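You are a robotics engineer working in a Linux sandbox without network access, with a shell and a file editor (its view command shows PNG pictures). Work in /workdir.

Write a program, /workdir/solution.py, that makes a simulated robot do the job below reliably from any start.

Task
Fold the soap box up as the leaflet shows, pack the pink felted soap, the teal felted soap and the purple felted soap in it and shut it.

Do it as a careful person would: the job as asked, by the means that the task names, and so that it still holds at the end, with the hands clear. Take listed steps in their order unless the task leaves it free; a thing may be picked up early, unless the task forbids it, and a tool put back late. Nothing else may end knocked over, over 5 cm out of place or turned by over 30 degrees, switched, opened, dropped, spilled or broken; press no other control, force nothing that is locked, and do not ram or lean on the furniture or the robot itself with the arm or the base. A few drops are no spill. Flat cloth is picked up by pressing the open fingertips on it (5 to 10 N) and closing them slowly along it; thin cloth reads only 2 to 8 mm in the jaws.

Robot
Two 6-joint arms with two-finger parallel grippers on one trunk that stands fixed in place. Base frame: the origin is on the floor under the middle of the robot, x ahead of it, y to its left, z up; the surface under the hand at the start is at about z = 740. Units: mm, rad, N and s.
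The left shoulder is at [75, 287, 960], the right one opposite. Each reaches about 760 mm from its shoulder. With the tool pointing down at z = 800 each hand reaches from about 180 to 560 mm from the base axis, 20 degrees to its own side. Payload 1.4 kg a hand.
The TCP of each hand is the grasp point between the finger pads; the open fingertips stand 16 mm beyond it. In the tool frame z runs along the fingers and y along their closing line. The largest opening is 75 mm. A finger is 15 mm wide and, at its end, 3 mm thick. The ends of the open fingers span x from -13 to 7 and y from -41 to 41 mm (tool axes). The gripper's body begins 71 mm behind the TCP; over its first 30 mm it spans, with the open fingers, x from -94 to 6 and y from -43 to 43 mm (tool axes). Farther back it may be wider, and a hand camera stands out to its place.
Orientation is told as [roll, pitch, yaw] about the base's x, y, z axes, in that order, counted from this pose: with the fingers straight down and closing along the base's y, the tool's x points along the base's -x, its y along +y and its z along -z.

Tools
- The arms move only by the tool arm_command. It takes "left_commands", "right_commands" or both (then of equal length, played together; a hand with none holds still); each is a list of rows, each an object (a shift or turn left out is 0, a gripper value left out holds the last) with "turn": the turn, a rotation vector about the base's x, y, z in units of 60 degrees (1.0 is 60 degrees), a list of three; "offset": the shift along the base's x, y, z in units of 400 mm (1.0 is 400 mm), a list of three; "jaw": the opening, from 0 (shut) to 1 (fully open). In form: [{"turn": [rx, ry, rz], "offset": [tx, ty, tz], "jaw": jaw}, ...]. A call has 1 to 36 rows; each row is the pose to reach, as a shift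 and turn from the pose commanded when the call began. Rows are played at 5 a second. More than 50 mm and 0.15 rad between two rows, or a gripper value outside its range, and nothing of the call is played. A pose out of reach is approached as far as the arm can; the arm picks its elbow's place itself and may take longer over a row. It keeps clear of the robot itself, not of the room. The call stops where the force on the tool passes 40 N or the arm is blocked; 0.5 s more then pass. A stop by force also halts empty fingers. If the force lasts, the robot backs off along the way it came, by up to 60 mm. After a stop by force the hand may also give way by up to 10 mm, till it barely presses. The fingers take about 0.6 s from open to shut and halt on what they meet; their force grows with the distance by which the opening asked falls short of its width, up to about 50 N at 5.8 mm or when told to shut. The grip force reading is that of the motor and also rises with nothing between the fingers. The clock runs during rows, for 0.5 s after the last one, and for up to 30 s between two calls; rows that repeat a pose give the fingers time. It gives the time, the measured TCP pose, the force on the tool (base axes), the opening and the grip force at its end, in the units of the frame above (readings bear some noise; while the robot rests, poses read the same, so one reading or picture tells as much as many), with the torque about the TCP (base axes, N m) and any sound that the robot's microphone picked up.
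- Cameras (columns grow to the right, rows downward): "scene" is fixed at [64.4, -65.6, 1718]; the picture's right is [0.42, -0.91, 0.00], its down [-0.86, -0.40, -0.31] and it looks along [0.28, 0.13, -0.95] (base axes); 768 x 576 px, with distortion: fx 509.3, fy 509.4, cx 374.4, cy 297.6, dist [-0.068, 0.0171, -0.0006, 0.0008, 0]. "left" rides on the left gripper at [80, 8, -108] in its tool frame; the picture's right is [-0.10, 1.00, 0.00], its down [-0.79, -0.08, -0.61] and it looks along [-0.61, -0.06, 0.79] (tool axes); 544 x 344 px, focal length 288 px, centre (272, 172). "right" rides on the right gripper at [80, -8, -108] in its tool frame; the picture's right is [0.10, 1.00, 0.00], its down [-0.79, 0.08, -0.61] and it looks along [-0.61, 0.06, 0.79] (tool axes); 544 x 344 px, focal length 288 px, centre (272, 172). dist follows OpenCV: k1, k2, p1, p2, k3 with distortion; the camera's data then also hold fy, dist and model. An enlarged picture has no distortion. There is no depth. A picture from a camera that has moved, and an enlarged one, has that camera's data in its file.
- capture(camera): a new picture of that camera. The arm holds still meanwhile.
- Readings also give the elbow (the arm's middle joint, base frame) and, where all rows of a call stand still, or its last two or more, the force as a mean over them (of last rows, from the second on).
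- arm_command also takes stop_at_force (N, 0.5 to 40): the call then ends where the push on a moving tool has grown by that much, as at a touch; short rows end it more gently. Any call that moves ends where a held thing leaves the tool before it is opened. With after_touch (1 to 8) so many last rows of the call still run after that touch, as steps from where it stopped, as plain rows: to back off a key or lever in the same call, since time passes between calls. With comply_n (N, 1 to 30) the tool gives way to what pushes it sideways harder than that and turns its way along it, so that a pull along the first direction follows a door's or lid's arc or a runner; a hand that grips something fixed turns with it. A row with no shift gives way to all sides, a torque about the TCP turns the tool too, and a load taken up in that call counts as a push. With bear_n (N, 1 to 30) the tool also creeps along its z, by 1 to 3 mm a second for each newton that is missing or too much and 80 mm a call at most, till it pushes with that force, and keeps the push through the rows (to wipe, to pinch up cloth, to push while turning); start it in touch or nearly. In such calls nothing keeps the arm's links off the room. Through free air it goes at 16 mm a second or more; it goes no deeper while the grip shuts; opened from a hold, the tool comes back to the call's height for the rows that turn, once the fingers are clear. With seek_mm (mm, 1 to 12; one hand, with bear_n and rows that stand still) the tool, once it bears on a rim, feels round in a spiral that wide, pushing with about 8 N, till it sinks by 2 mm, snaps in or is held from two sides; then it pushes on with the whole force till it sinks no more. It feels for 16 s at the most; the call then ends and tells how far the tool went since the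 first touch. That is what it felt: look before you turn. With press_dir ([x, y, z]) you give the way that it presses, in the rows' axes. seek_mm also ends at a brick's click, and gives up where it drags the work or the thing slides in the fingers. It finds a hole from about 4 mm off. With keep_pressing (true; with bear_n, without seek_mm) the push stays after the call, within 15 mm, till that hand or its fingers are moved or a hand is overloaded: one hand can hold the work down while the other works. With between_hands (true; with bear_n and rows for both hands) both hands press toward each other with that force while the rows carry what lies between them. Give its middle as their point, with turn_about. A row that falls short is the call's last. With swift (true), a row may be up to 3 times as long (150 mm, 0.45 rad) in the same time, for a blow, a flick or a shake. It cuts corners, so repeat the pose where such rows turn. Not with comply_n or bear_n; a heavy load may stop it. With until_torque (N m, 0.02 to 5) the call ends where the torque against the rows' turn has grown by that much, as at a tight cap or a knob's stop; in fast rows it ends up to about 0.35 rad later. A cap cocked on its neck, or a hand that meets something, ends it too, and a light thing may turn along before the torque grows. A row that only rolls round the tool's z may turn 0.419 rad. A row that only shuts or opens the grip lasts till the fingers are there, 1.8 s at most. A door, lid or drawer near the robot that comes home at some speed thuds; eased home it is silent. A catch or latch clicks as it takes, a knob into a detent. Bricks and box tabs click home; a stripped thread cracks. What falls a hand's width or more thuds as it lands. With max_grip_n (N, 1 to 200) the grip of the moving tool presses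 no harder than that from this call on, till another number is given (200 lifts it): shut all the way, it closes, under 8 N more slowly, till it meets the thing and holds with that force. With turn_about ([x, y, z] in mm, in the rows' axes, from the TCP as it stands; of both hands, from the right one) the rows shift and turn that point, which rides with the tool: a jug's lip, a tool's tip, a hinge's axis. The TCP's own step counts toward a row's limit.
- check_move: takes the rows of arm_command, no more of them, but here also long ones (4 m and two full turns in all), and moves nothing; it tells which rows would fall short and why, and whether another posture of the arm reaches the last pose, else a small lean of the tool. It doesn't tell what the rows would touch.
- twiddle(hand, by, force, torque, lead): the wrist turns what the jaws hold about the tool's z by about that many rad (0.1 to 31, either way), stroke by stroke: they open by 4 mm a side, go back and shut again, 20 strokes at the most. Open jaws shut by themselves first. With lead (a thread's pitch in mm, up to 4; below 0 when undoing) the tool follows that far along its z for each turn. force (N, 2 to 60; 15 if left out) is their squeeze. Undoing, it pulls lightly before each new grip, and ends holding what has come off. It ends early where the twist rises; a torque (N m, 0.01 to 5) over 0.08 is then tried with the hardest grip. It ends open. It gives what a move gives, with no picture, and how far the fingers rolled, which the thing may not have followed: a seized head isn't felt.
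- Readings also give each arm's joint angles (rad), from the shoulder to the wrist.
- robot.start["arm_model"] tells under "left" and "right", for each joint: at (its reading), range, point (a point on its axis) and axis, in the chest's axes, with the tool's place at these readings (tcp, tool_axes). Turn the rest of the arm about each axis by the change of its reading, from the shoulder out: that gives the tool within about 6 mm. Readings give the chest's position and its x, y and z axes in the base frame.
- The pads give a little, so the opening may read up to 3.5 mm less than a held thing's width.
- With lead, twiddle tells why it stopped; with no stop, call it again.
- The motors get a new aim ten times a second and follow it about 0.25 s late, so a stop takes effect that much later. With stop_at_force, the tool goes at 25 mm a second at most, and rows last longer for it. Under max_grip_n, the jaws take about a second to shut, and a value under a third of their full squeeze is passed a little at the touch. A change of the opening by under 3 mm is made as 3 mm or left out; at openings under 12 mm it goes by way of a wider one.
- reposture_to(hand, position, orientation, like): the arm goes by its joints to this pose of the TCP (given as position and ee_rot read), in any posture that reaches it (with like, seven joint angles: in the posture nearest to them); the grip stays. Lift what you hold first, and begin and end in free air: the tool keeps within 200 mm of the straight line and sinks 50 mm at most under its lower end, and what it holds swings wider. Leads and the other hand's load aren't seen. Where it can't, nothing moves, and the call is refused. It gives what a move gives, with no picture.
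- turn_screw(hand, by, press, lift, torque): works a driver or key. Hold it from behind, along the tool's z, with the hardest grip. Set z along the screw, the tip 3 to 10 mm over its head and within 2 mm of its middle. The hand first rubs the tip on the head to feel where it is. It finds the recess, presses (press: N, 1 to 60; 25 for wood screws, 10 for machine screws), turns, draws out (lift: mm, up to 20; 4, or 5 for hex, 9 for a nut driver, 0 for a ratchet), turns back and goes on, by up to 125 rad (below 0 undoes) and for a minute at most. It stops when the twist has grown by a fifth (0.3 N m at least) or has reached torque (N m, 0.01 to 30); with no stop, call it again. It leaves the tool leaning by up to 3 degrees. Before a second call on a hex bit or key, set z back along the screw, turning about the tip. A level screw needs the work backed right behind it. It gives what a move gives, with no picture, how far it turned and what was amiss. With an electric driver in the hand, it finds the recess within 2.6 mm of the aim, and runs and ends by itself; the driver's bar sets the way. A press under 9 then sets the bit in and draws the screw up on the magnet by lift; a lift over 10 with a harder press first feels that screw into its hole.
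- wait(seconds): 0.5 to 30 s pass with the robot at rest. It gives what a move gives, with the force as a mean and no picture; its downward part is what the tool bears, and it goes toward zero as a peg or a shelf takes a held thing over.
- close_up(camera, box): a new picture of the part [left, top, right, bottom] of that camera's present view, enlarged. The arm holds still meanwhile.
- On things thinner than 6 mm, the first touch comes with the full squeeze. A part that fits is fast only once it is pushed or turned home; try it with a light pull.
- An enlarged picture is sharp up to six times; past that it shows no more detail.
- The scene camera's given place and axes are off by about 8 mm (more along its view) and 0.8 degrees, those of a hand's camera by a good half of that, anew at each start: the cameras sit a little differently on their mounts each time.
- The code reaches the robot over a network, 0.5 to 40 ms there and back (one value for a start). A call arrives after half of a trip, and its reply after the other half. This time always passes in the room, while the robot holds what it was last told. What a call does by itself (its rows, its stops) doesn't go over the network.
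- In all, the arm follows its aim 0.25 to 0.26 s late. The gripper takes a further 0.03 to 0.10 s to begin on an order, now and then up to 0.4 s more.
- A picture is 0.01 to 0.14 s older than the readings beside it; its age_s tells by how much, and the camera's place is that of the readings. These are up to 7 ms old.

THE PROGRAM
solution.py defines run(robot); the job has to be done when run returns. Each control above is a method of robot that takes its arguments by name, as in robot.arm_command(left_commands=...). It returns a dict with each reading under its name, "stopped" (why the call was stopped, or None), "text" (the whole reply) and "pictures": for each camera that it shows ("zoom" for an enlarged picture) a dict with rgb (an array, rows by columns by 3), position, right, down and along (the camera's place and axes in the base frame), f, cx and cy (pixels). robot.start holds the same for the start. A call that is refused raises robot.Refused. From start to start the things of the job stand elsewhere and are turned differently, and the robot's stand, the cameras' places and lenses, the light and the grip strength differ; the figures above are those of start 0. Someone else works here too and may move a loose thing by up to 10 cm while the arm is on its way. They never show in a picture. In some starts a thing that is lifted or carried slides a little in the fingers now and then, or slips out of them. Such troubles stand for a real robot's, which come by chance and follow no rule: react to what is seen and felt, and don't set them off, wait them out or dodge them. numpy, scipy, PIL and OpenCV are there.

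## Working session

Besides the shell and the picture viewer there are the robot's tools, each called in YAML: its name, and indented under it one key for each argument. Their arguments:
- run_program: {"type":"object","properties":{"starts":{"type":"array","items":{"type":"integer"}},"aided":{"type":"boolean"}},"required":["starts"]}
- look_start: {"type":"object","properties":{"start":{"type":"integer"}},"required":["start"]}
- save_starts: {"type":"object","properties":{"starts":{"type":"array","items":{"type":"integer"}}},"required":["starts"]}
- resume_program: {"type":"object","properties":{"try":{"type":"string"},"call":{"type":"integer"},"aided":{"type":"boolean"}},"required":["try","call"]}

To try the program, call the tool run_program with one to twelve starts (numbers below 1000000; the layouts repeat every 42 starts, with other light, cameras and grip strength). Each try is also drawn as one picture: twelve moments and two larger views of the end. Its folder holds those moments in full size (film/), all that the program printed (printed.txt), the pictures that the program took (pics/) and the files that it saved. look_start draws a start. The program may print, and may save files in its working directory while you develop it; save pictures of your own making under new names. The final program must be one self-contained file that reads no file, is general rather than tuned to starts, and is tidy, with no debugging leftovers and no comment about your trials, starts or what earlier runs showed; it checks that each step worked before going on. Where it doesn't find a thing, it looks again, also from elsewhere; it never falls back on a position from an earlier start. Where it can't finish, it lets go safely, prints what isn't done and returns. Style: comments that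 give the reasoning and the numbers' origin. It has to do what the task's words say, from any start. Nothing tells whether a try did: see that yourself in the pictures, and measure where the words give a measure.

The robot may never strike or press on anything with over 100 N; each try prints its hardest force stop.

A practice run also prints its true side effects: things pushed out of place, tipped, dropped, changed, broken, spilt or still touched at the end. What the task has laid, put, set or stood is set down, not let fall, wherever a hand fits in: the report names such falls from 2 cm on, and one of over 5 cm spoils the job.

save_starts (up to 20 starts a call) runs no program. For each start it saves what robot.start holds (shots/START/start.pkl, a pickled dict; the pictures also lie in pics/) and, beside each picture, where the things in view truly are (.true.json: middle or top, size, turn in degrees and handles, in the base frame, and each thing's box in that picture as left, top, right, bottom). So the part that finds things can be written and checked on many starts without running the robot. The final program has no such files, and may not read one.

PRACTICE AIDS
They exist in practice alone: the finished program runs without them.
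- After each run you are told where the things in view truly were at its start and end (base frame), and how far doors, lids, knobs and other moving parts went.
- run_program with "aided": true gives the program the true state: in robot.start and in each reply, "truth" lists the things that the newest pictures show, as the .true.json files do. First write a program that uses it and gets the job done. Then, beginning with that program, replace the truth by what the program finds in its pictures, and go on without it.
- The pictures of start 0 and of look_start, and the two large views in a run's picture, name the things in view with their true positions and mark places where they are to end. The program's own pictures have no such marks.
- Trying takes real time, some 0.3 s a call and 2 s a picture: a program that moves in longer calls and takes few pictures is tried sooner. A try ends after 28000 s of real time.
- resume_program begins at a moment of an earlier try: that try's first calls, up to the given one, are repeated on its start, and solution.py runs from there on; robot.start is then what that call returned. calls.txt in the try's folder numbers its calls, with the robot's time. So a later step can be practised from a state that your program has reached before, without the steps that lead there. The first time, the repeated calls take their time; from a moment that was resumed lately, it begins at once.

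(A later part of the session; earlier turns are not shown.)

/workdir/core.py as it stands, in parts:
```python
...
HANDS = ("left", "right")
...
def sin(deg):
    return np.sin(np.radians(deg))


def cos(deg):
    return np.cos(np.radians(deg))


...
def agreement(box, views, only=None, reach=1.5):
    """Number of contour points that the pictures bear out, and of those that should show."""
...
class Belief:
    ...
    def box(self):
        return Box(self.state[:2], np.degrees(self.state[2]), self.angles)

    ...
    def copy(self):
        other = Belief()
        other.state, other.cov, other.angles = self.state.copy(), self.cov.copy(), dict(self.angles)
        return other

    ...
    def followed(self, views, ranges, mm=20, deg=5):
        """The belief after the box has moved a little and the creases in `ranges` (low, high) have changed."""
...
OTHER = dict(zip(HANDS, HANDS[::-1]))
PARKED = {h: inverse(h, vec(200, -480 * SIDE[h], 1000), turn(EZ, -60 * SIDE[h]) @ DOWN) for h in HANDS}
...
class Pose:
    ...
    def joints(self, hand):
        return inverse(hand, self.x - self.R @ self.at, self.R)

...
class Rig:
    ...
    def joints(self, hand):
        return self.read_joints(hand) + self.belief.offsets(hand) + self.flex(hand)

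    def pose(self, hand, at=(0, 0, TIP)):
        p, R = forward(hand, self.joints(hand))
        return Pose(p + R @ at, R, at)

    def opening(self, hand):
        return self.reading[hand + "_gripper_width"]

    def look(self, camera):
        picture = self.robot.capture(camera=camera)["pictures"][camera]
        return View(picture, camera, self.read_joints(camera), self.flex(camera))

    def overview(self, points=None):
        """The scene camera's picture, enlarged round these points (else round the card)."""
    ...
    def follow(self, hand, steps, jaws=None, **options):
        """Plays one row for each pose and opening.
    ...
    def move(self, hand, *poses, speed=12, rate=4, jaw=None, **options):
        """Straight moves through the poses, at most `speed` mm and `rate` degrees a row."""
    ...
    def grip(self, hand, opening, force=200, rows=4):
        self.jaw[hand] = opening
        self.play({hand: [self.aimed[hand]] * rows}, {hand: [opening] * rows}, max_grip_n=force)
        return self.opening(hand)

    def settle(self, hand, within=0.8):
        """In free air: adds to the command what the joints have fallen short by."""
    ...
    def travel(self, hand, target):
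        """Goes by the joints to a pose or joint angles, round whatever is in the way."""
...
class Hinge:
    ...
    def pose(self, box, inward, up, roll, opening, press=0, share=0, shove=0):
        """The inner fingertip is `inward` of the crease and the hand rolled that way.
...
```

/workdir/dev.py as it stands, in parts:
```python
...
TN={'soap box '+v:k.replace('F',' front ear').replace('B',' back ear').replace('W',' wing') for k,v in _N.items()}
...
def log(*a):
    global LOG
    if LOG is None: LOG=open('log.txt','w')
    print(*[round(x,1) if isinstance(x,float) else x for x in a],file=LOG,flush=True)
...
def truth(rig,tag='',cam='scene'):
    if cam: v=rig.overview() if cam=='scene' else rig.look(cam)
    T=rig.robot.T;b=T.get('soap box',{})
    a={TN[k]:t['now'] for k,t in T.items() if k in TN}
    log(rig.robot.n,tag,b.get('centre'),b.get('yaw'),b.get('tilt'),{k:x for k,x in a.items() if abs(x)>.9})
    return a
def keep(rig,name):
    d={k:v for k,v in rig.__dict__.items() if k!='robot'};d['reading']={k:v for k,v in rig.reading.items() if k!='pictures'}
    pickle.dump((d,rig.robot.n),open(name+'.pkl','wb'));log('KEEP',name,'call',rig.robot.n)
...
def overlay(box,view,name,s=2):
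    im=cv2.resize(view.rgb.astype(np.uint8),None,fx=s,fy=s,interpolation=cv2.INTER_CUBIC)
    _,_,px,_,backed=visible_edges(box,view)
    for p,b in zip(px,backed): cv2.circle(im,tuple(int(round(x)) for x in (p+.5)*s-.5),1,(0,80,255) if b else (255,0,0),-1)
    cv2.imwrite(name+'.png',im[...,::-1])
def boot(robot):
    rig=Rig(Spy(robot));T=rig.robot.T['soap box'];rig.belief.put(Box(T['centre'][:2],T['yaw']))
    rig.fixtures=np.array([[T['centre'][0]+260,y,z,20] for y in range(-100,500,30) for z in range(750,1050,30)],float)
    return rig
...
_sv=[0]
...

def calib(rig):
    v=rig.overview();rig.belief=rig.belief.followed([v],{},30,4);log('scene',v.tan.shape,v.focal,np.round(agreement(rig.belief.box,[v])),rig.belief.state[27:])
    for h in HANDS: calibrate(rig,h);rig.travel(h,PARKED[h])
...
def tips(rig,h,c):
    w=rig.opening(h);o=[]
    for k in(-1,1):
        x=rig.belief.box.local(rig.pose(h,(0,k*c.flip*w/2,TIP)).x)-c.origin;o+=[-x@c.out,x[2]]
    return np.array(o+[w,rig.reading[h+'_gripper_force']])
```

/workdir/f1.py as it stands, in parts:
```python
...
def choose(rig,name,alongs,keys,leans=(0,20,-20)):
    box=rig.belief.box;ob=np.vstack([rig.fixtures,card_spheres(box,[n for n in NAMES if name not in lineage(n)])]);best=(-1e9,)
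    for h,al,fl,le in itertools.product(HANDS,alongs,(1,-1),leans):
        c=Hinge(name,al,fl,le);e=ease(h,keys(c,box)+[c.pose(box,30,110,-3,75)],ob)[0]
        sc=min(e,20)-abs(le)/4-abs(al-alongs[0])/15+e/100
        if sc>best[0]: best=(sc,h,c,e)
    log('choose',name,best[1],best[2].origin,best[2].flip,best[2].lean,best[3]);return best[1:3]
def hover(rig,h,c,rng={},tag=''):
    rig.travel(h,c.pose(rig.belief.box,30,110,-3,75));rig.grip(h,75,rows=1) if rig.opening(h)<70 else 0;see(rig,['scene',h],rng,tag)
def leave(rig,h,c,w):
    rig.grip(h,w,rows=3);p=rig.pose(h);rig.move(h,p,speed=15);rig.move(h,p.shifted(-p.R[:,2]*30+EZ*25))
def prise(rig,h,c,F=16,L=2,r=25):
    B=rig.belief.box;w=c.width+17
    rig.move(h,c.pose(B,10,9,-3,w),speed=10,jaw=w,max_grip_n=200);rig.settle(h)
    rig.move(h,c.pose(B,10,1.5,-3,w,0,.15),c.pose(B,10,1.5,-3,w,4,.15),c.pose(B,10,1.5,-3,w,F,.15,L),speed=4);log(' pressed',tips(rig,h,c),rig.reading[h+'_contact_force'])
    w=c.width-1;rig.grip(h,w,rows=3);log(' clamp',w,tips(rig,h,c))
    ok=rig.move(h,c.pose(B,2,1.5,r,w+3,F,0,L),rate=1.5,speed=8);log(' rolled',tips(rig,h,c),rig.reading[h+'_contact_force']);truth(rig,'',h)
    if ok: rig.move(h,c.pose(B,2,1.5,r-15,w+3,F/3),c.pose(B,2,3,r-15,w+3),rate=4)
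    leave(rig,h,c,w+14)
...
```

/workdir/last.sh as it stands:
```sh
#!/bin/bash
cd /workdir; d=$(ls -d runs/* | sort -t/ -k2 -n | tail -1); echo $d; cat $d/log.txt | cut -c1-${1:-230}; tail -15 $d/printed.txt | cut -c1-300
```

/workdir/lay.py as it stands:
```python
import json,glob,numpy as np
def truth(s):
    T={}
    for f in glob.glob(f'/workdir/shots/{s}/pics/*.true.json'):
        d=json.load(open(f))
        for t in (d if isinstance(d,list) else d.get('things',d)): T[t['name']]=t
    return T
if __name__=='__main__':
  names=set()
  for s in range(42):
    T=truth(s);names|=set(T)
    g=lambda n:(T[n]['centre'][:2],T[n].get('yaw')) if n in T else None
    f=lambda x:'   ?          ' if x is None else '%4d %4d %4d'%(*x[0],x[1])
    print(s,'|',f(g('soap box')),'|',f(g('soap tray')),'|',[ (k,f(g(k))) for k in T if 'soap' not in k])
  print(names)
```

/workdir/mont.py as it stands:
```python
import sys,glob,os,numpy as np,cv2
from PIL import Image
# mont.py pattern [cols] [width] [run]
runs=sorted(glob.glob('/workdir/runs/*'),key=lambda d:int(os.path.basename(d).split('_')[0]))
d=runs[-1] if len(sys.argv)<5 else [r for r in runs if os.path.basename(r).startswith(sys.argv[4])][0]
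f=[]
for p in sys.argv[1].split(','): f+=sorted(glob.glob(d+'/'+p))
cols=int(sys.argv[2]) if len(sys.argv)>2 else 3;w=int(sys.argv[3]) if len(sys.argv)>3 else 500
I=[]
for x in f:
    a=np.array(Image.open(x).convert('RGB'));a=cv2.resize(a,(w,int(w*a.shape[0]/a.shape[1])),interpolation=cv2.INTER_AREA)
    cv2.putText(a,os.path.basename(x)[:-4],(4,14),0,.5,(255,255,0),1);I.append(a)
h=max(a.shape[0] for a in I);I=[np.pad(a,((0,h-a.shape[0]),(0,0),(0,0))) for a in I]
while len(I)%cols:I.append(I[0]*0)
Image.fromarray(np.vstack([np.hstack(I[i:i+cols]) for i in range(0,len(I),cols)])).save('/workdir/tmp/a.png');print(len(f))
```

```bash
cd /workdir; ./last.sh
```

```text
runs/038_start25
choose near left [-86.5   0.    0. ] 1 0 39.0
22  [388.0, 188.0, 741.0] -5.0 0 {}
   seen [393.7 188. ] -5.2 {} [ 738. 1034.]
 pressed [ 10.1   2.4 -52.7  -0.6  62.8   0.2] [1.3, -0.6, 18.2]
 clamp 45.9 [  2.9   2.5 -45.1  -0.1  48.1  14.1]
 rolled [ -0.2   3.  -42.6  23.2  46.9   7.3] [-6.2, 0.7, 17.9]
30  [388.0, 188.0, 741.0] -6.0 0 {'near': 30.4}
38 after [389.0, 188.0, 742.0] -5.0 0 {'near': 11.6}
   seen [394.9 188. ] -5.3 {'near': 11.0} [ 734. 1033.]
choose near left [-86.5   0.    0. ] 1 0 34.7
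 pressed [ 10.9   2.2 -53.5  -1.   64.5   0.1]
  TEXT 45 ['stopped in row 7 (left hand): the force on the tool passed its limit at 40 N (the readings are from after the stop); the commanded pose is now the measured one']
 rode 24.6 [ -0.8   2.8 -45.2   0.2  44.5   0.2]
48  [392.0, 188.0, 742.0] -5.0 0 {'near': 11.7}
55 after [392.0, 188.0, 742.0] -5.0 0 {'near': 11.7}
   seen [399.1 188.7] -4.8 {'near': 11.5} [ 735. 1034.]
choose near left [-86.5   0.    0. ] 1 0 38.5
 pressed [  6.1   1.9 -56.4  -0.7  62.5   0. ]
 rode 25.0 [-14.8  31.7 -22.1  31.8   7.3  33.3]
64  [394.0, 188.0, 741.0] -5.0 0 {'near': 62.5}
 over [23.  33.  21.4 34.   1.9 56.6]
67  [401.0, 187.0, 741.0] -5.0 0 {'near': 117.9}
75 after [401.0, 187.0, 742.0] -5.0 0 {'near': 69.2}
   seen [406.6 187.2] -4.8 {'near': 68.5} [728. 954.]
choose near left [-86.5   0.    0. ] 1 0 45.5
 X 46.8
 pressed [ 44.    1.9 -30.6   7.7  74.8   0. ]
 rolled [ 43.2   3.7 -20.5  41.6  74.2   0. ]
 shut 24.1 [30.3  4.2 10.3 17.4 24.   2. ]
85  [402.0, 187.0, 741.0] -5.0 0 {'near': 127.7}
93 after [403.0, 187.0, 742.0] -5.0 0 {'near': 75.5}
   seen [408.9 186.4] -4.8 {'near': 74.8} [729. 962.]
choose near left [-86.5   0.    0. ] -1 0 45.5
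97  [403.0, 187.0, 742.0] -5.0 0 {'near': 75.5}
   seen [408.9 185.3] -4.9 {} [629. 874.]
 X 51.7
 pressed [ 49.7   2.5 -24.5   8.2  74.4   0. ]
 rolled [ 47.3   3.9 -16.   42.2  74.    0. ]
 shut 26.8 [36.9  5.1 14.6 19.9 26.8  3.2]
108  [403.0, 187.0, 741.0] -5.0 0 {'near back ear': -2.5, 'near': 135.6, 'near front ear': -2.5}
116 after [404.0, 187.0, 742.0] -5.0 0 {'near back ear': -1.2, 'near': 80.6, 'near front ear': -1.2}
   seen [410.9 186.2] -4.8 {'near': 79.2} [647. 941.]
choose near left [-86.5   0.    0. ] 1 0 45.5
120  [404.0, 187.0, 742.0] -5.0 0 {'near back ear': -1.2, 'near': 80.6, 'near front ear': -1.2}
   seen [411.5 187.9] -4.6 {} [ 742. 1034.]
 X 51.9
 pressed [ 48.4   2.1 -25.8   8.1  74.5   0. ]
 rolled [ 47.8   3.  -15.7  41.1  74.    0.1]
 shut 26.9 [36.5  3.9 14.  19.  27.1  3.6]
131  [405.0, 187.0, 741.0] -5.0 0 {'near back ear': -3.4, 'near': 136.1, 'near front ear': -3.4}
139 after [406.0, 187.0, 742.0] -5.0 0 {'near back ear': -1.0, 'near': 81.0, 'near front ear': -1.0}
   seen [411.6 187. ] -4.6 {'near': 80.3} [ 778. 1046.]
choose near left [-86.5   0.    0. ] 1 0 45.5
 X 51.9
 pressed [ 49.8   1.7 -24.5   7.4  74.5   0. ]
 rolled [ 48.5   3.1 -15.2  40.9  74.1   0.1]
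 shut 26.9 [38.4  3.9 15.2 18.9 27.6  3.8]
150  [406.0, 187.0, 741.0] -5.0 0 {'near back ear': -4.2, 'near': 136.5, 'near front ear': -4.2}
158 after [407.0, 187.0, 742.0] -5.0 0 {'near': 81.2}
   seen [408.5 187.7] -4.8 {'near': 85.3} [ 825. 1145.]
choose near left [-86.5   0.    0. ] 1 0 45.5
 X 51.9
 pressed [ 49.4   1.8 -25.2   7.6  74.8   0.1]
 rolled [ 48.2   3.4 -15.4  41.6  74.2   0. ]
 shut 26.9 [40.5  4.  17.7 18.7 27.1  2.5]
169  [407.0, 188.0, 741.0] -5.0 0 {'near back ear': -1.7, 'near': 135.1, 'near front ear': -1.7}
177 after [408.0, 187.0, 742.0] -5.0 0 {'near back ear': -1.3, 'near': 81.2, 'near front ear': -1.3}
   seen [409.  187.5] -4.8 {'near': 84.7} [ 819. 1146.]
KEEP near call 177
choose far left [86.5  0.   0. ] 1 0 37.8
181  [408.0, 187.0, 742.0] -5.0 0 {'near back ear': -1.3, 'near': 81.2, 'near front ear': -1.3}
   seen [413.1 188.8] -4.5 {} [ 702. 1044.]
 pressed [  9.3   3.  -53.4   0.   62.8   0. ] [-3.8, 1.6, 18.7]
 clamp 45.9 [  0.1   2.5 -47.4   0.4  47.5  10.2]
 rolled [ -0.5   4.  -42.6  23.9  46.5   4. ] [5.3, -0.5, 14.8]
190  [408.0, 187.0, 741.0] -4.0 0 {'near back ear': -1.3, 'near': 81.0, 'near front ear': -1.3, 'far': 28.7}
198 after [407.0, 187.0, 742.0] -5.0 0 {'near back ear': -1.3, 'near': 81.0, 'near front ear': -1.3, 'far': 10.6}
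   seen [412.9 190.4] -4.4 {'far': 10.4} [ 700. 1029.]
choose far left [86.5  0.   0. ] 1 0 35.0
 pressed [ 10.5   1.8 -53.7  -1.2  64.3   0.1]
  TEXT 205 ['stopped in row 7 (left hand): the force on the tool passed its limit at 40 N (the readings are from after the stop); the commanded pose is now the measured one']
 rode 24.1 [ -1.2   2.5 -46.1   0.2  45.    0. ]
208  [406.0, 187.0, 742.0] -5.0 0 {'near back ear': -1.3, 'near': 80.9, 'near front ear': -1.3, 'far': 10.7}
215 after [406.0, 187.0, 742.0] -5.0 0 {'near back ear': -1.3, 'near': 80.9, 'near front ear': -1.2, 'far': 10.7}
   seen [411.6 189.1] -4.5 {'far': 10.5} [ 692. 1030.]
choose far left [86.5  0.   0. ] 1 0 35.9
 pressed [ 10.6   2.2 -53.3  -0.7  64.    0.1]
  TEXT 222 ['stopped in row 30 (left hand): the held thing left the tool; the commanded pose is now the measured one']
 rode 24.2 [-11.1  31.9 -19.3  31.    8.2   4.5]
225  [389.0, 190.0, 746.0] -5.0 2 {'near back ear': -1.3, 'near': 80.7, 'near front ear': -1.2, 'far': 36.8}
232 after [389.0, 190.0, 742.0] -5.0 0 {'near back ear': -1.3, 'near': 80.7, 'near front ear': -1.2, 'far': 26.5}
   seen [394.3 191.8] -5.1 {'far': 26.2} [ 641. 1009.]
choose far left [86.5  0.   0. ] 1 0 51.0
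 pressed [  9.6   1.  -49.   -1.8  58.6   0.2]
  TEXT 239 ['stopped in row 25 (left hand): the held thing left the tool; the commanded pose is now the measured one']
 rode 15.8 [ 1.2 23.  -8.5 22.   9.8  4.5]
242  [378.0, 192.0, 742.0] -6.0 0 {'near back ear': -1.3, 'near': 80.5, 'near front ear': -1.2, 'far': 64.7}
249 after [373.0, 194.0, 742.0] -6.0 0 {'near back ear': -1.3, 'near': 80.5, 'near front ear': -1.2, 'far': 36.9}
   seen [377. 194.] -6.4 {'far': 34.4} [ 628. 1008.]
choose far left [86.5  0.   0. ] -1 0 54.8
253  [373.0, 194.0, 742.0] -6.0 0 {'near back ear': -1.3, 'near': 80.5, 'near front ear': -1.2, 'far': 36.9}
   seen [378.3 193.2] -6.4 {} [ 661. 1098.]
 pressed [  9.2   0.5 -47.8  -2.1  57.1   0. ]
  TEXT 260 ['stopped in row 10 (left hand): the held thing left the tool; the commanded pose is now the measured one']
 rode 9.4 [ -1.4   4.4 -30.6   2.5  29.2   1. ]
263  [370.0, 194.0, 742.0] -7.0 0 {'near back ear': -1.3, 'near': 80.4, 'near front ear': -1.2, 'far': 43.5}
270 after [370.0, 194.0, 742.0] -7.0 0 {'near back ear': -1.3, 'near': 80.4, 'near front ear': -1.2, 'far': 36.9}
   seen [374.1 193.3] -6.8 {'far': 30.9} [ 648. 1100.]
choose far left [86.5  0.   0. ] 1 0 54.8
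274  [370.0, 194.0, 742.0] -7.0 0 {'near back ear': -1.3, 'near': 80.4, 'near front ear': -1.2, 'far': 36.9}
   seen [373.5 193.9] -6.6 {} [ 613. 1016.]
 pressed [ 11.3   1.8 -47.2  -1.3  58.6   0. ]
  TEXT 281 ['stopped in row 22 (left hand): the held thing left the tool; the commanded pose is now the measured one']
 rode 11.4 [ -3.5   5.9 -17.4   5.   13.9   3.1]
284  [370.0, 195.0, 742.0] -7.0 0 {'near back ear': -1.3, 'near': 80.4, 'near front ear': -1.2, 'far': 67.9}
291 after [363.0, 197.0, 742.0] -7.0 0 {'near back ear': -1.3, 'near': 80.4, 'near front ear': -1.2, 'far': 36.9}
   seen [368.4 197. ] -7.6 {'far': 35.1} [ 593. 1014.]
choose far left [86.5  0.   0. ] 1 0 54.8
 pressed [  9.4   1.4 -45.9  -1.3  55.4   0.5]
  TEXT 298 ['stopped in row 10 (left hand): the held thing left the tool; the commanded pose is now the measured one']
 rode 9.4 [ -1.7   3.3 -30.8   1.6  29.2   1.4]
301  [362.0, 198.0, 742.0] -8.0 0 {'near back ear': -1.3, 'near': 80.4, 'near front ear': -1.1, 'far': 45.8}
308 after [362.0, 198.0, 742.0] -8.0 0 {'near back ear': -1.3, 'near': 80.4, 'near front ear': -1.1, 'far': 36.9}
   seen [367.  197.5] -7.9 {'far': 34.7} [ 582. 1017.]
choose far left [86.5  0.   0. ] -1 0 54.8
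312  [362.0, 198.0, 742.0] -8.0 0 {'near back ear': -1.3, 'near': 80.4, 'near front ear': -1.1, 'far': 36.9}
   seen [368.2 197.5] -7.9 {} [ 617. 1101.]
 pressed [  9.    1.3 -48.   -1.3  57.    0.1]
  TEXT 318 ['stopped in row 10 (left hand): the held thing left the tool; the commanded pose is now the measured one']
 rode 9.4 [ -0.8   1.9 -30.2  -0.   29.5   1.3]
321  [362.0, 198.0, 742.0] -8.0 0 {'near back ear': -1.3, 'near': 80.3, 'near front ear': -1.1, 'far': 46.1}
328 after [362.0, 198.0, 742.0] -8.0 0 {'near back ear': -1.3, 'near': 80.3, 'near front ear': -1.1, 'far': 36.9}
   seen [366.1 196.2] -8.2 {'far': 29.6} [ 623. 1104.]
KEEP far call 328
```

```bash
cd /workdir; ls runs/038_start25/o*.png | tr '\n' ' ' | sed 's#runs/038_start25/##g'; python3 mont.py 'o08*.png,o09*.png,o18*.png' 2 800 038
```

```text
o01l_.png o01s_.png o02l_after.png o02s_after.png o03l_after.png o03s_after.png o04l_after.png o04s_after.png o05l_after.png o05s_after.png o06l_.png o06s_.png o07l_after.png o07s_after.png o08l_.png o08s_.png o09l_after.png o09s_after.png o10l_after.png o10s_after.png o11l_after.png o11s_after.png o12l_.png o12s_.png o13l_after.png o13s_after.png o14l_after.png o14s_after.png o15l_after.png o15s_after.png o16l_after.png o16s_after.png o17l_.png o17s_.png o18l_after.png o18s_after.png o19l_.png o19s_.png o20l_after.png o20s_after.png o21l_after.png o21s_after.png o22l_.png o22s_.png o23l_after.png o23s_after.png 6
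```

View /workdir/tmp/a.png

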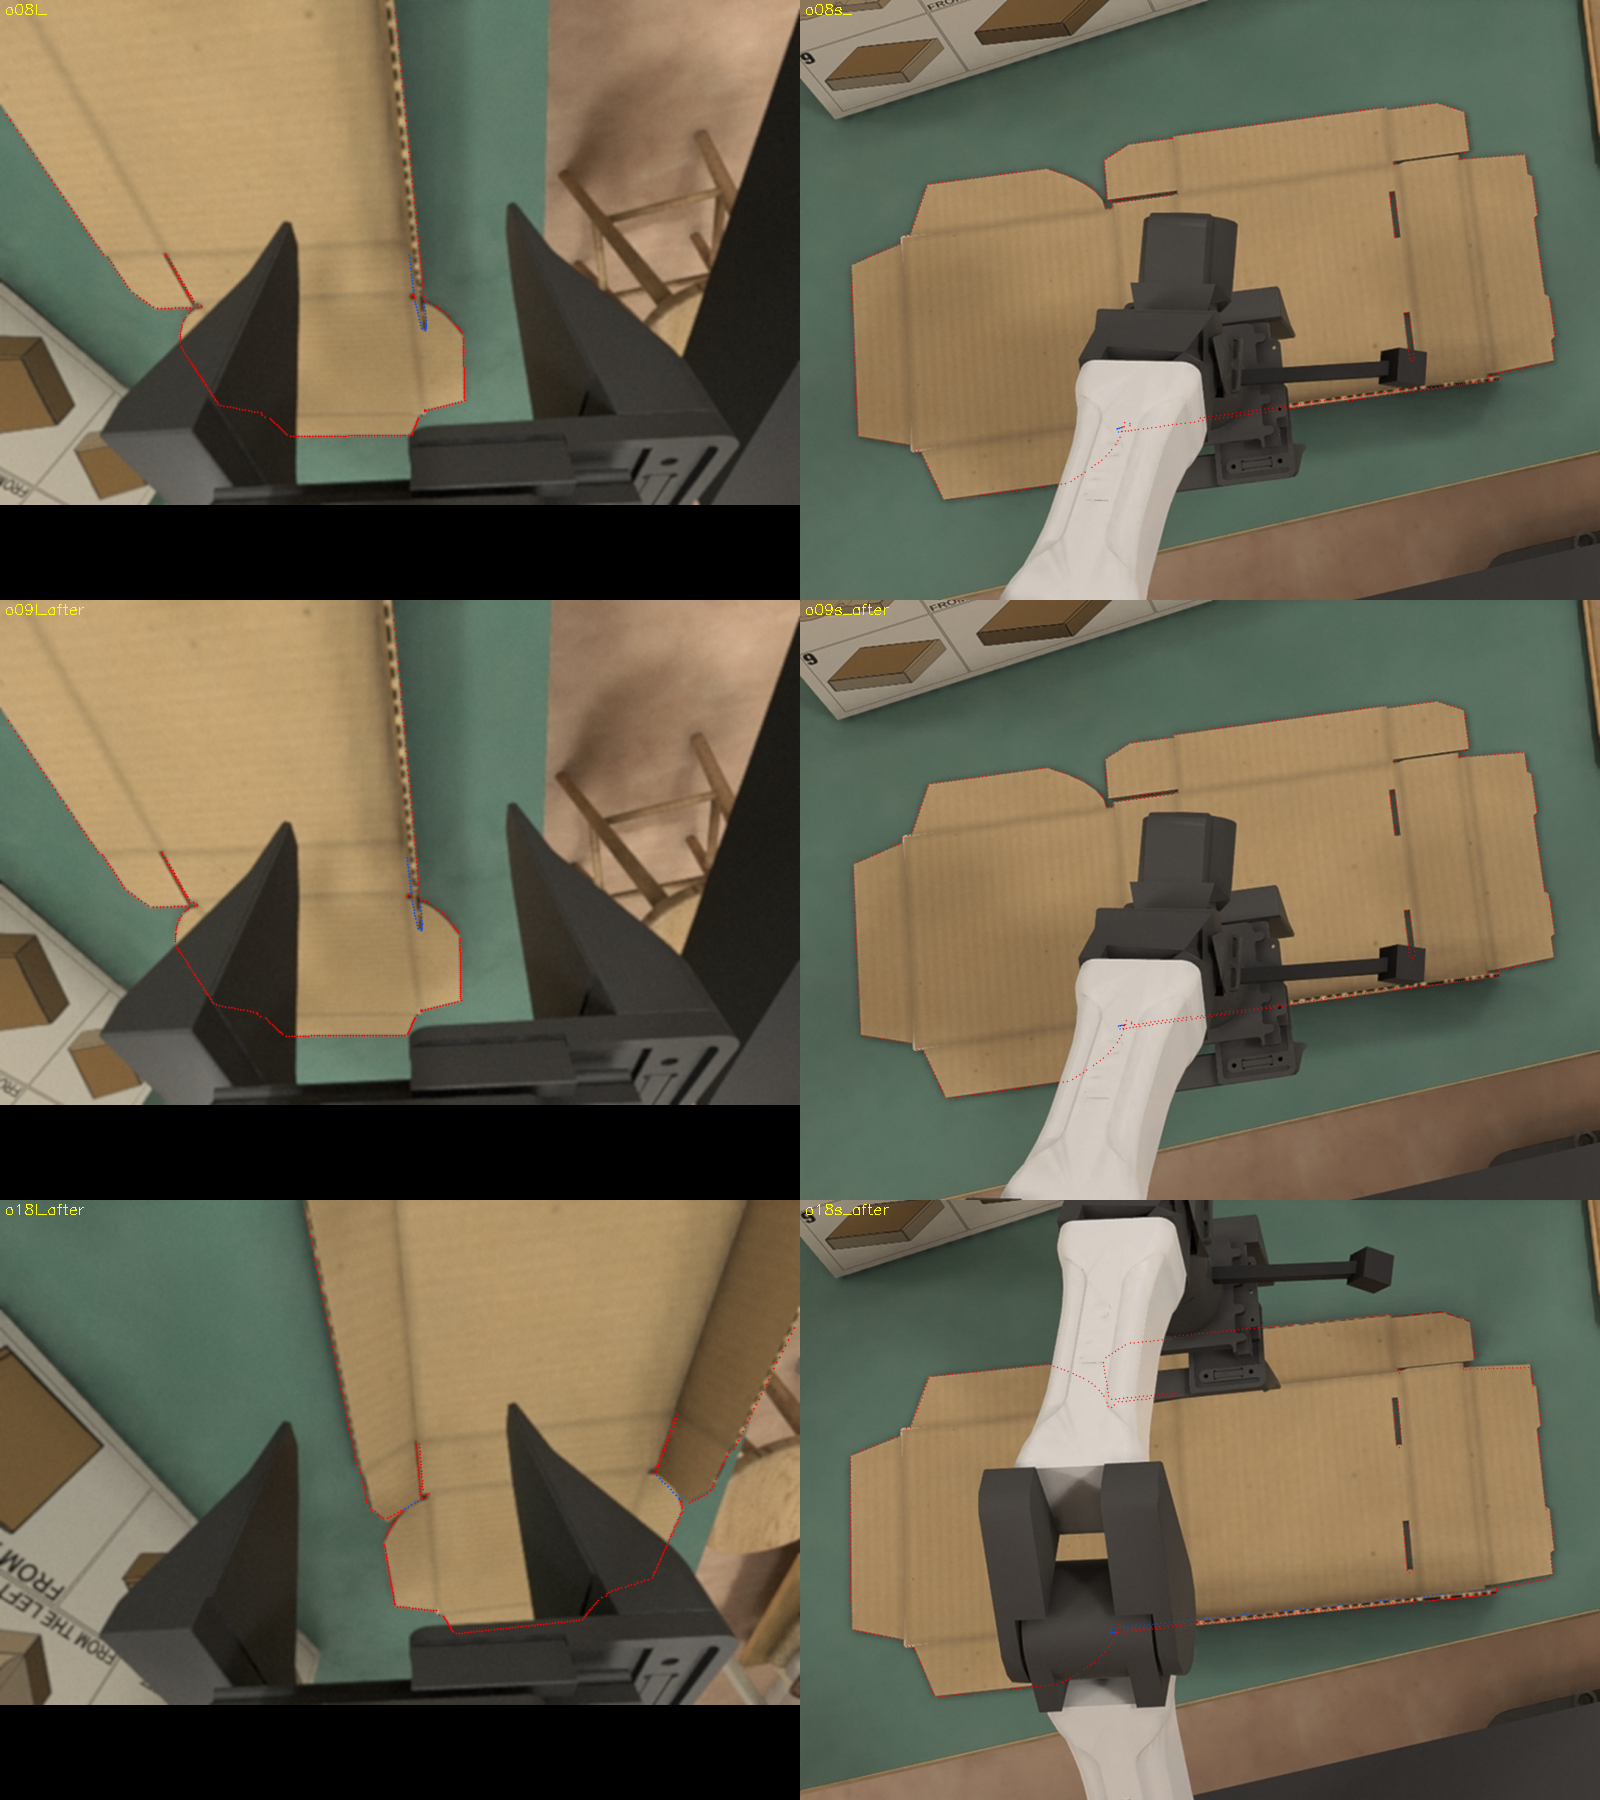

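```bash
cd /workdir; python3 - <<'E'
s=open('dev.py').read()
old=s[s.index('_sv=[0]'):s.index('def calib(rig)')]
new='''_sv=[0];CHEAT=[True]
def see(rig,cams,ranges={},tag='',**kw):
    vs=[rig.overview() if c=='scene' else rig.look(c) for c in cams];pri=rig.belief;_sv[0]+=1
    T={TN[k]:t['now'] for k,t in rig.robot.T.items() if k in TN}
    pickle.dump(([pack(v) for v in vs],pri,ranges,T,rig.robot.T.get('soap box'),{h:(rig.joints(h),rig.opening(h)) for h in HANDS}),open(f'v{_sv[0]:02d}.pkl','wb'))
    if CHEAT[0]:
        pri=pri.copy();pri.angles.update(T);ranges={k:v for k,v in ranges.items() if k not in T}
    rig.belief=pri.followed(vs,ranges,**kw)
    for v in vs: overlay(rig.belief.box,v,f'o{_sv[0]:02d}{v.camera[0]}_{tag}')
    truth(rig,tag,None);log('   seen',rig.belief.box.xy,rig.belief.box.yaw,{k:round(float(rig.belief.angles[k]),1) for k in ranges},np.round(agreement(rig.belief.box,vs)))
def pack(v):
    d={k:x for k,x in v.__dict__.items() if k not in('tan','light')};d['rgb']=cv2.imencode('.png',v.rgb.astype(np.uint8))[1];return d

'''
s=s.replace(old,new)
s=s.replace("def boot(robot):","def boot(robot,dx=290):").replace("T['centre'][0]+260","T['centre'][0]+dx")
s=s.replace("cv2.imwrite(name+'.png',im[...,::-1])","cv2.imwrite(name+'.jpg',im[...,::-1])")
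open('dev.py','w').write(s)
s=open('f1.py').read()
old=s[s.index('def prise('):]
new='''def prise(rig,h,c,F=16,L=2,r=35):
    B=rig.belief.box;e=c.width*cos(B.angles[c.name]);w=e+17
    rig.move(h,c.pose(B,10,9,-3,w),speed=10,jaw=w,max_grip_n=200);rig.settle(h)
    rig.move(h,c.pose(B,10,1.5,-3,w,0,.15),c.pose(B,10,1.5,-3,w,4,.15),c.pose(B,10,1.5,-3,w,F,.15,L),speed=4);log(' pressed',tips(rig,h,c))
    w=e-1;rig.grip(h,w,rows=3);log(' clamp',w,tips(rig,h,c))
    ok=rig.move(h,c.pose(B,2,1.5,r,w+3,F,0,L),rate=2,speed=8);log(' rolled',tips(rig,h,c))
    if ok: rig.robot.wait(seconds=3);rig.move(h,c.pose(B,2,1.5,r-15,w+3,F/3),c.pose(B,2,3,r-15,w+3),rate=5)
    leave(rig,h,c,w+14)
def pinch(rig,h,c,r=30):
    B=rig.belief.box;w=c.width*cos(B.angles[c.name])+18
    rig.move(h,c.pose(B,10,9,-5,w),speed=10,jaw=w,max_grip_n=200);rig.settle(h)
    rig.move(h,c.pose(B,6,3,-5,w,3),speed=4)
    ok=rig.move(h,c.pose(B,2,4,-5,14,3),jaw=14,speed=3);log(' closing',tips(rig,h,c))
    if ok: ok=rig.move(h,c.pose(B,1.5,4,-2,2,3),jaw=0);log(' pinch',tips(rig,h,c))
    if ok: ok=rig.move(h,c.pose(B,3,6,r,2,2),rate=4);log(' over',tips(rig,h,c));rig.robot.wait(seconds=4)
    if ok: rig.move(h,c.pose(B,0,9,.55*(90+r)-90,2),rate=5)
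    leave(rig,h,c,30 if ok else 60)
def squeeze(rig,h,c,goal,r=32,F=16,L=4):
    B=rig.belief.box;a0=B.angles[c.name];W=c.width;X=min(W+8,65-W*cos(a0));log(' X',X)
    rig.move(h,c.pose(B,X,W+15,4,75),speed=15,jaw=75,max_grip_n=200);rig.move(h,c.pose(B,X,9,4,75),speed=10);rig.settle(h)
    rig.move(h,c.pose(B,X,1.5,4,75),c.pose(B,X,1.5,4,75,4),c.pose(B,X,1.5,4,75,F),speed=4);log(' pressed',tips(rig,h,c))
    ok=rig.move(h,c.pose(B,X,1.5,r,75,F,0,L),rate=3);log(' rolled',tips(rig,h,c))
    g=180-goal;w=75
    for k in range(5):
        s0,z0,s,z=tips(rig,h,c)[:4];th=180-np.degrees(np.arctan2(z-z0+1.35,s)-1.35/np.hypot(s,z));log('  at',w,th,tips(rig,h,c))
        if not ok or th>goal-2: break
        end=max(min(s0*sin(g)/sin(g+r)-2,w-3.1),w-25)
        if end<10: break
        ws=np.linspace(w,end,int((w-end)/3.05)+1);w=end
        ok=rig.follow(h,[c.pose(B,X,1.5,r,x+2,F,0,L) for x in np.r_[ws[1:],end,end]],np.r_[ws[0],ws[1:],end])
    if ok:
        rig.robot.wait(seconds=7);truth(rig,'',h)
        ws=np.linspace(w,75,9)[1:];rig.follow(h,[c.pose(B,X,1.5,r,w,F/2) for w in ws],ws);rig.move(h,c.pose(B,X,3,15,75))
    leave(rig,h,c,75)
def fold(rig,name,alongs,goal=91):
    last=None;extra=0
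    for k in range(7):
        a0=rig.belief.box.angles[name]
        if a0>goal-3: return
        if a0<25: op,keys=prise,lambda c,b:[c.pose(b,10,1,-3,64,16,.15,2),c.pose(b,2,1,35,50,16,0,2)]
        elif a0<55: op,keys=pinch,lambda c,b:[c.pose(b,10,2,-3,64,10),c.pose(b,3,6,30,0)]
        else: op,keys=lambda *a:squeeze(*a,goal/.6),lambda c,b:[c.pose(b,48,2,4,75,14),c.pose(b,48,2,32,75,14)]
        h,c=choose(rig,name,alongs,keys)
        if (h,c.flip,c.lean,*c.origin)!=last: rig.travel(OTHER[h],PARKED[OTHER[h]]);hover(rig,h,c)
        last=(h,c.flip,c.lean,*c.origin)
        op(rig,h,c);hover(rig,h,c,{name:(0,120)},'after')
def run(robot):
    t=time.time();log('T0',t%10000)
    rig=boot(robot);calib(rig);keep(rig,'cal')
    for name in('near','far'):
        fold(rig,name,(0,-40,40));keep(rig,name)
    log('T1',time.time()%10000)
'''
s=s.replace(old,new).replace("+e/100","+e/100+(fl>0)")
open('f1.py','w').write(s)
E
sed -i "s/\.png'\*/X/" mont.py; cp f1.py solution.py; python3 lay.py | cut -c1-36 | head -42 | paste - - -
```

```text
0 |  305  120    0 |  382 -178  -91 	1 |  519  224   12 |  492 -188 -173 	2 |  417  170   13 |  349 -188  177 
3 |  380  135   21 |  308 -279   13 	4 |  302   13  -21 |  386 -264  -83 	5 |  396  147  -29 |    ?           
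6 |  403  215   20 |  431 -108  -68 	7 |  487  129   32 |    ?           	8 |  384   -4   -4 |    ?           
9 |  351  162   -2 |  448 -131 -104 	10 |  384  286   -6 |  361  -46  -82	11 |  545   94   29 |  492 -277   11
12 |  430   87    3 |  365 -247    0	13 |  420  207    7 |    ?          	14 |  487   94  -12 |  398 -317    6
15 |  345  225  -24 |    ?          	16 |  538  225   16 |    ?          	17 |  477  161    7 |  594 -145   87
18 |  376  223    6 |    ?          	19 |  413  176   -7 |  411 -172  161	20 |  387   31   33 |  335 -252  -95
21 |  307  229   -4 |  314 -170 -172	22 |  472  132   21 |  409 -266  161	23 |  373   82   27 |  273 -284  174
24 |  389  152   15 |  265 -165  159	25 |  388  188   -5 |    ?          	26 |  326  199  -13 |    ?          
27 |  475   64   13 |    ?          	28 |  393   34    3 |    ?          	29 |  406   71    9 |    ?          
30 |  346   91    2 |  343 -200  -97	31 |  363  178  -10 |    ?          	32 |  350  131    1 |  398 -144   86
33 |  429   10  -19 |    ?          	34 |  384  141    9 |  330 -239 -165	35 |  421   87   14 |  351 -204   60
36 |  423  169   26 |  405 -201  172	37 |  422  200    9 |    ?          	38 |  407  160   40 |  385 -136 -100
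39 |  448  188    7 |  469 -126  -99	40 |  418  165   11 |    ?          	41 |  467  166    2 |  542 -155  -85
```

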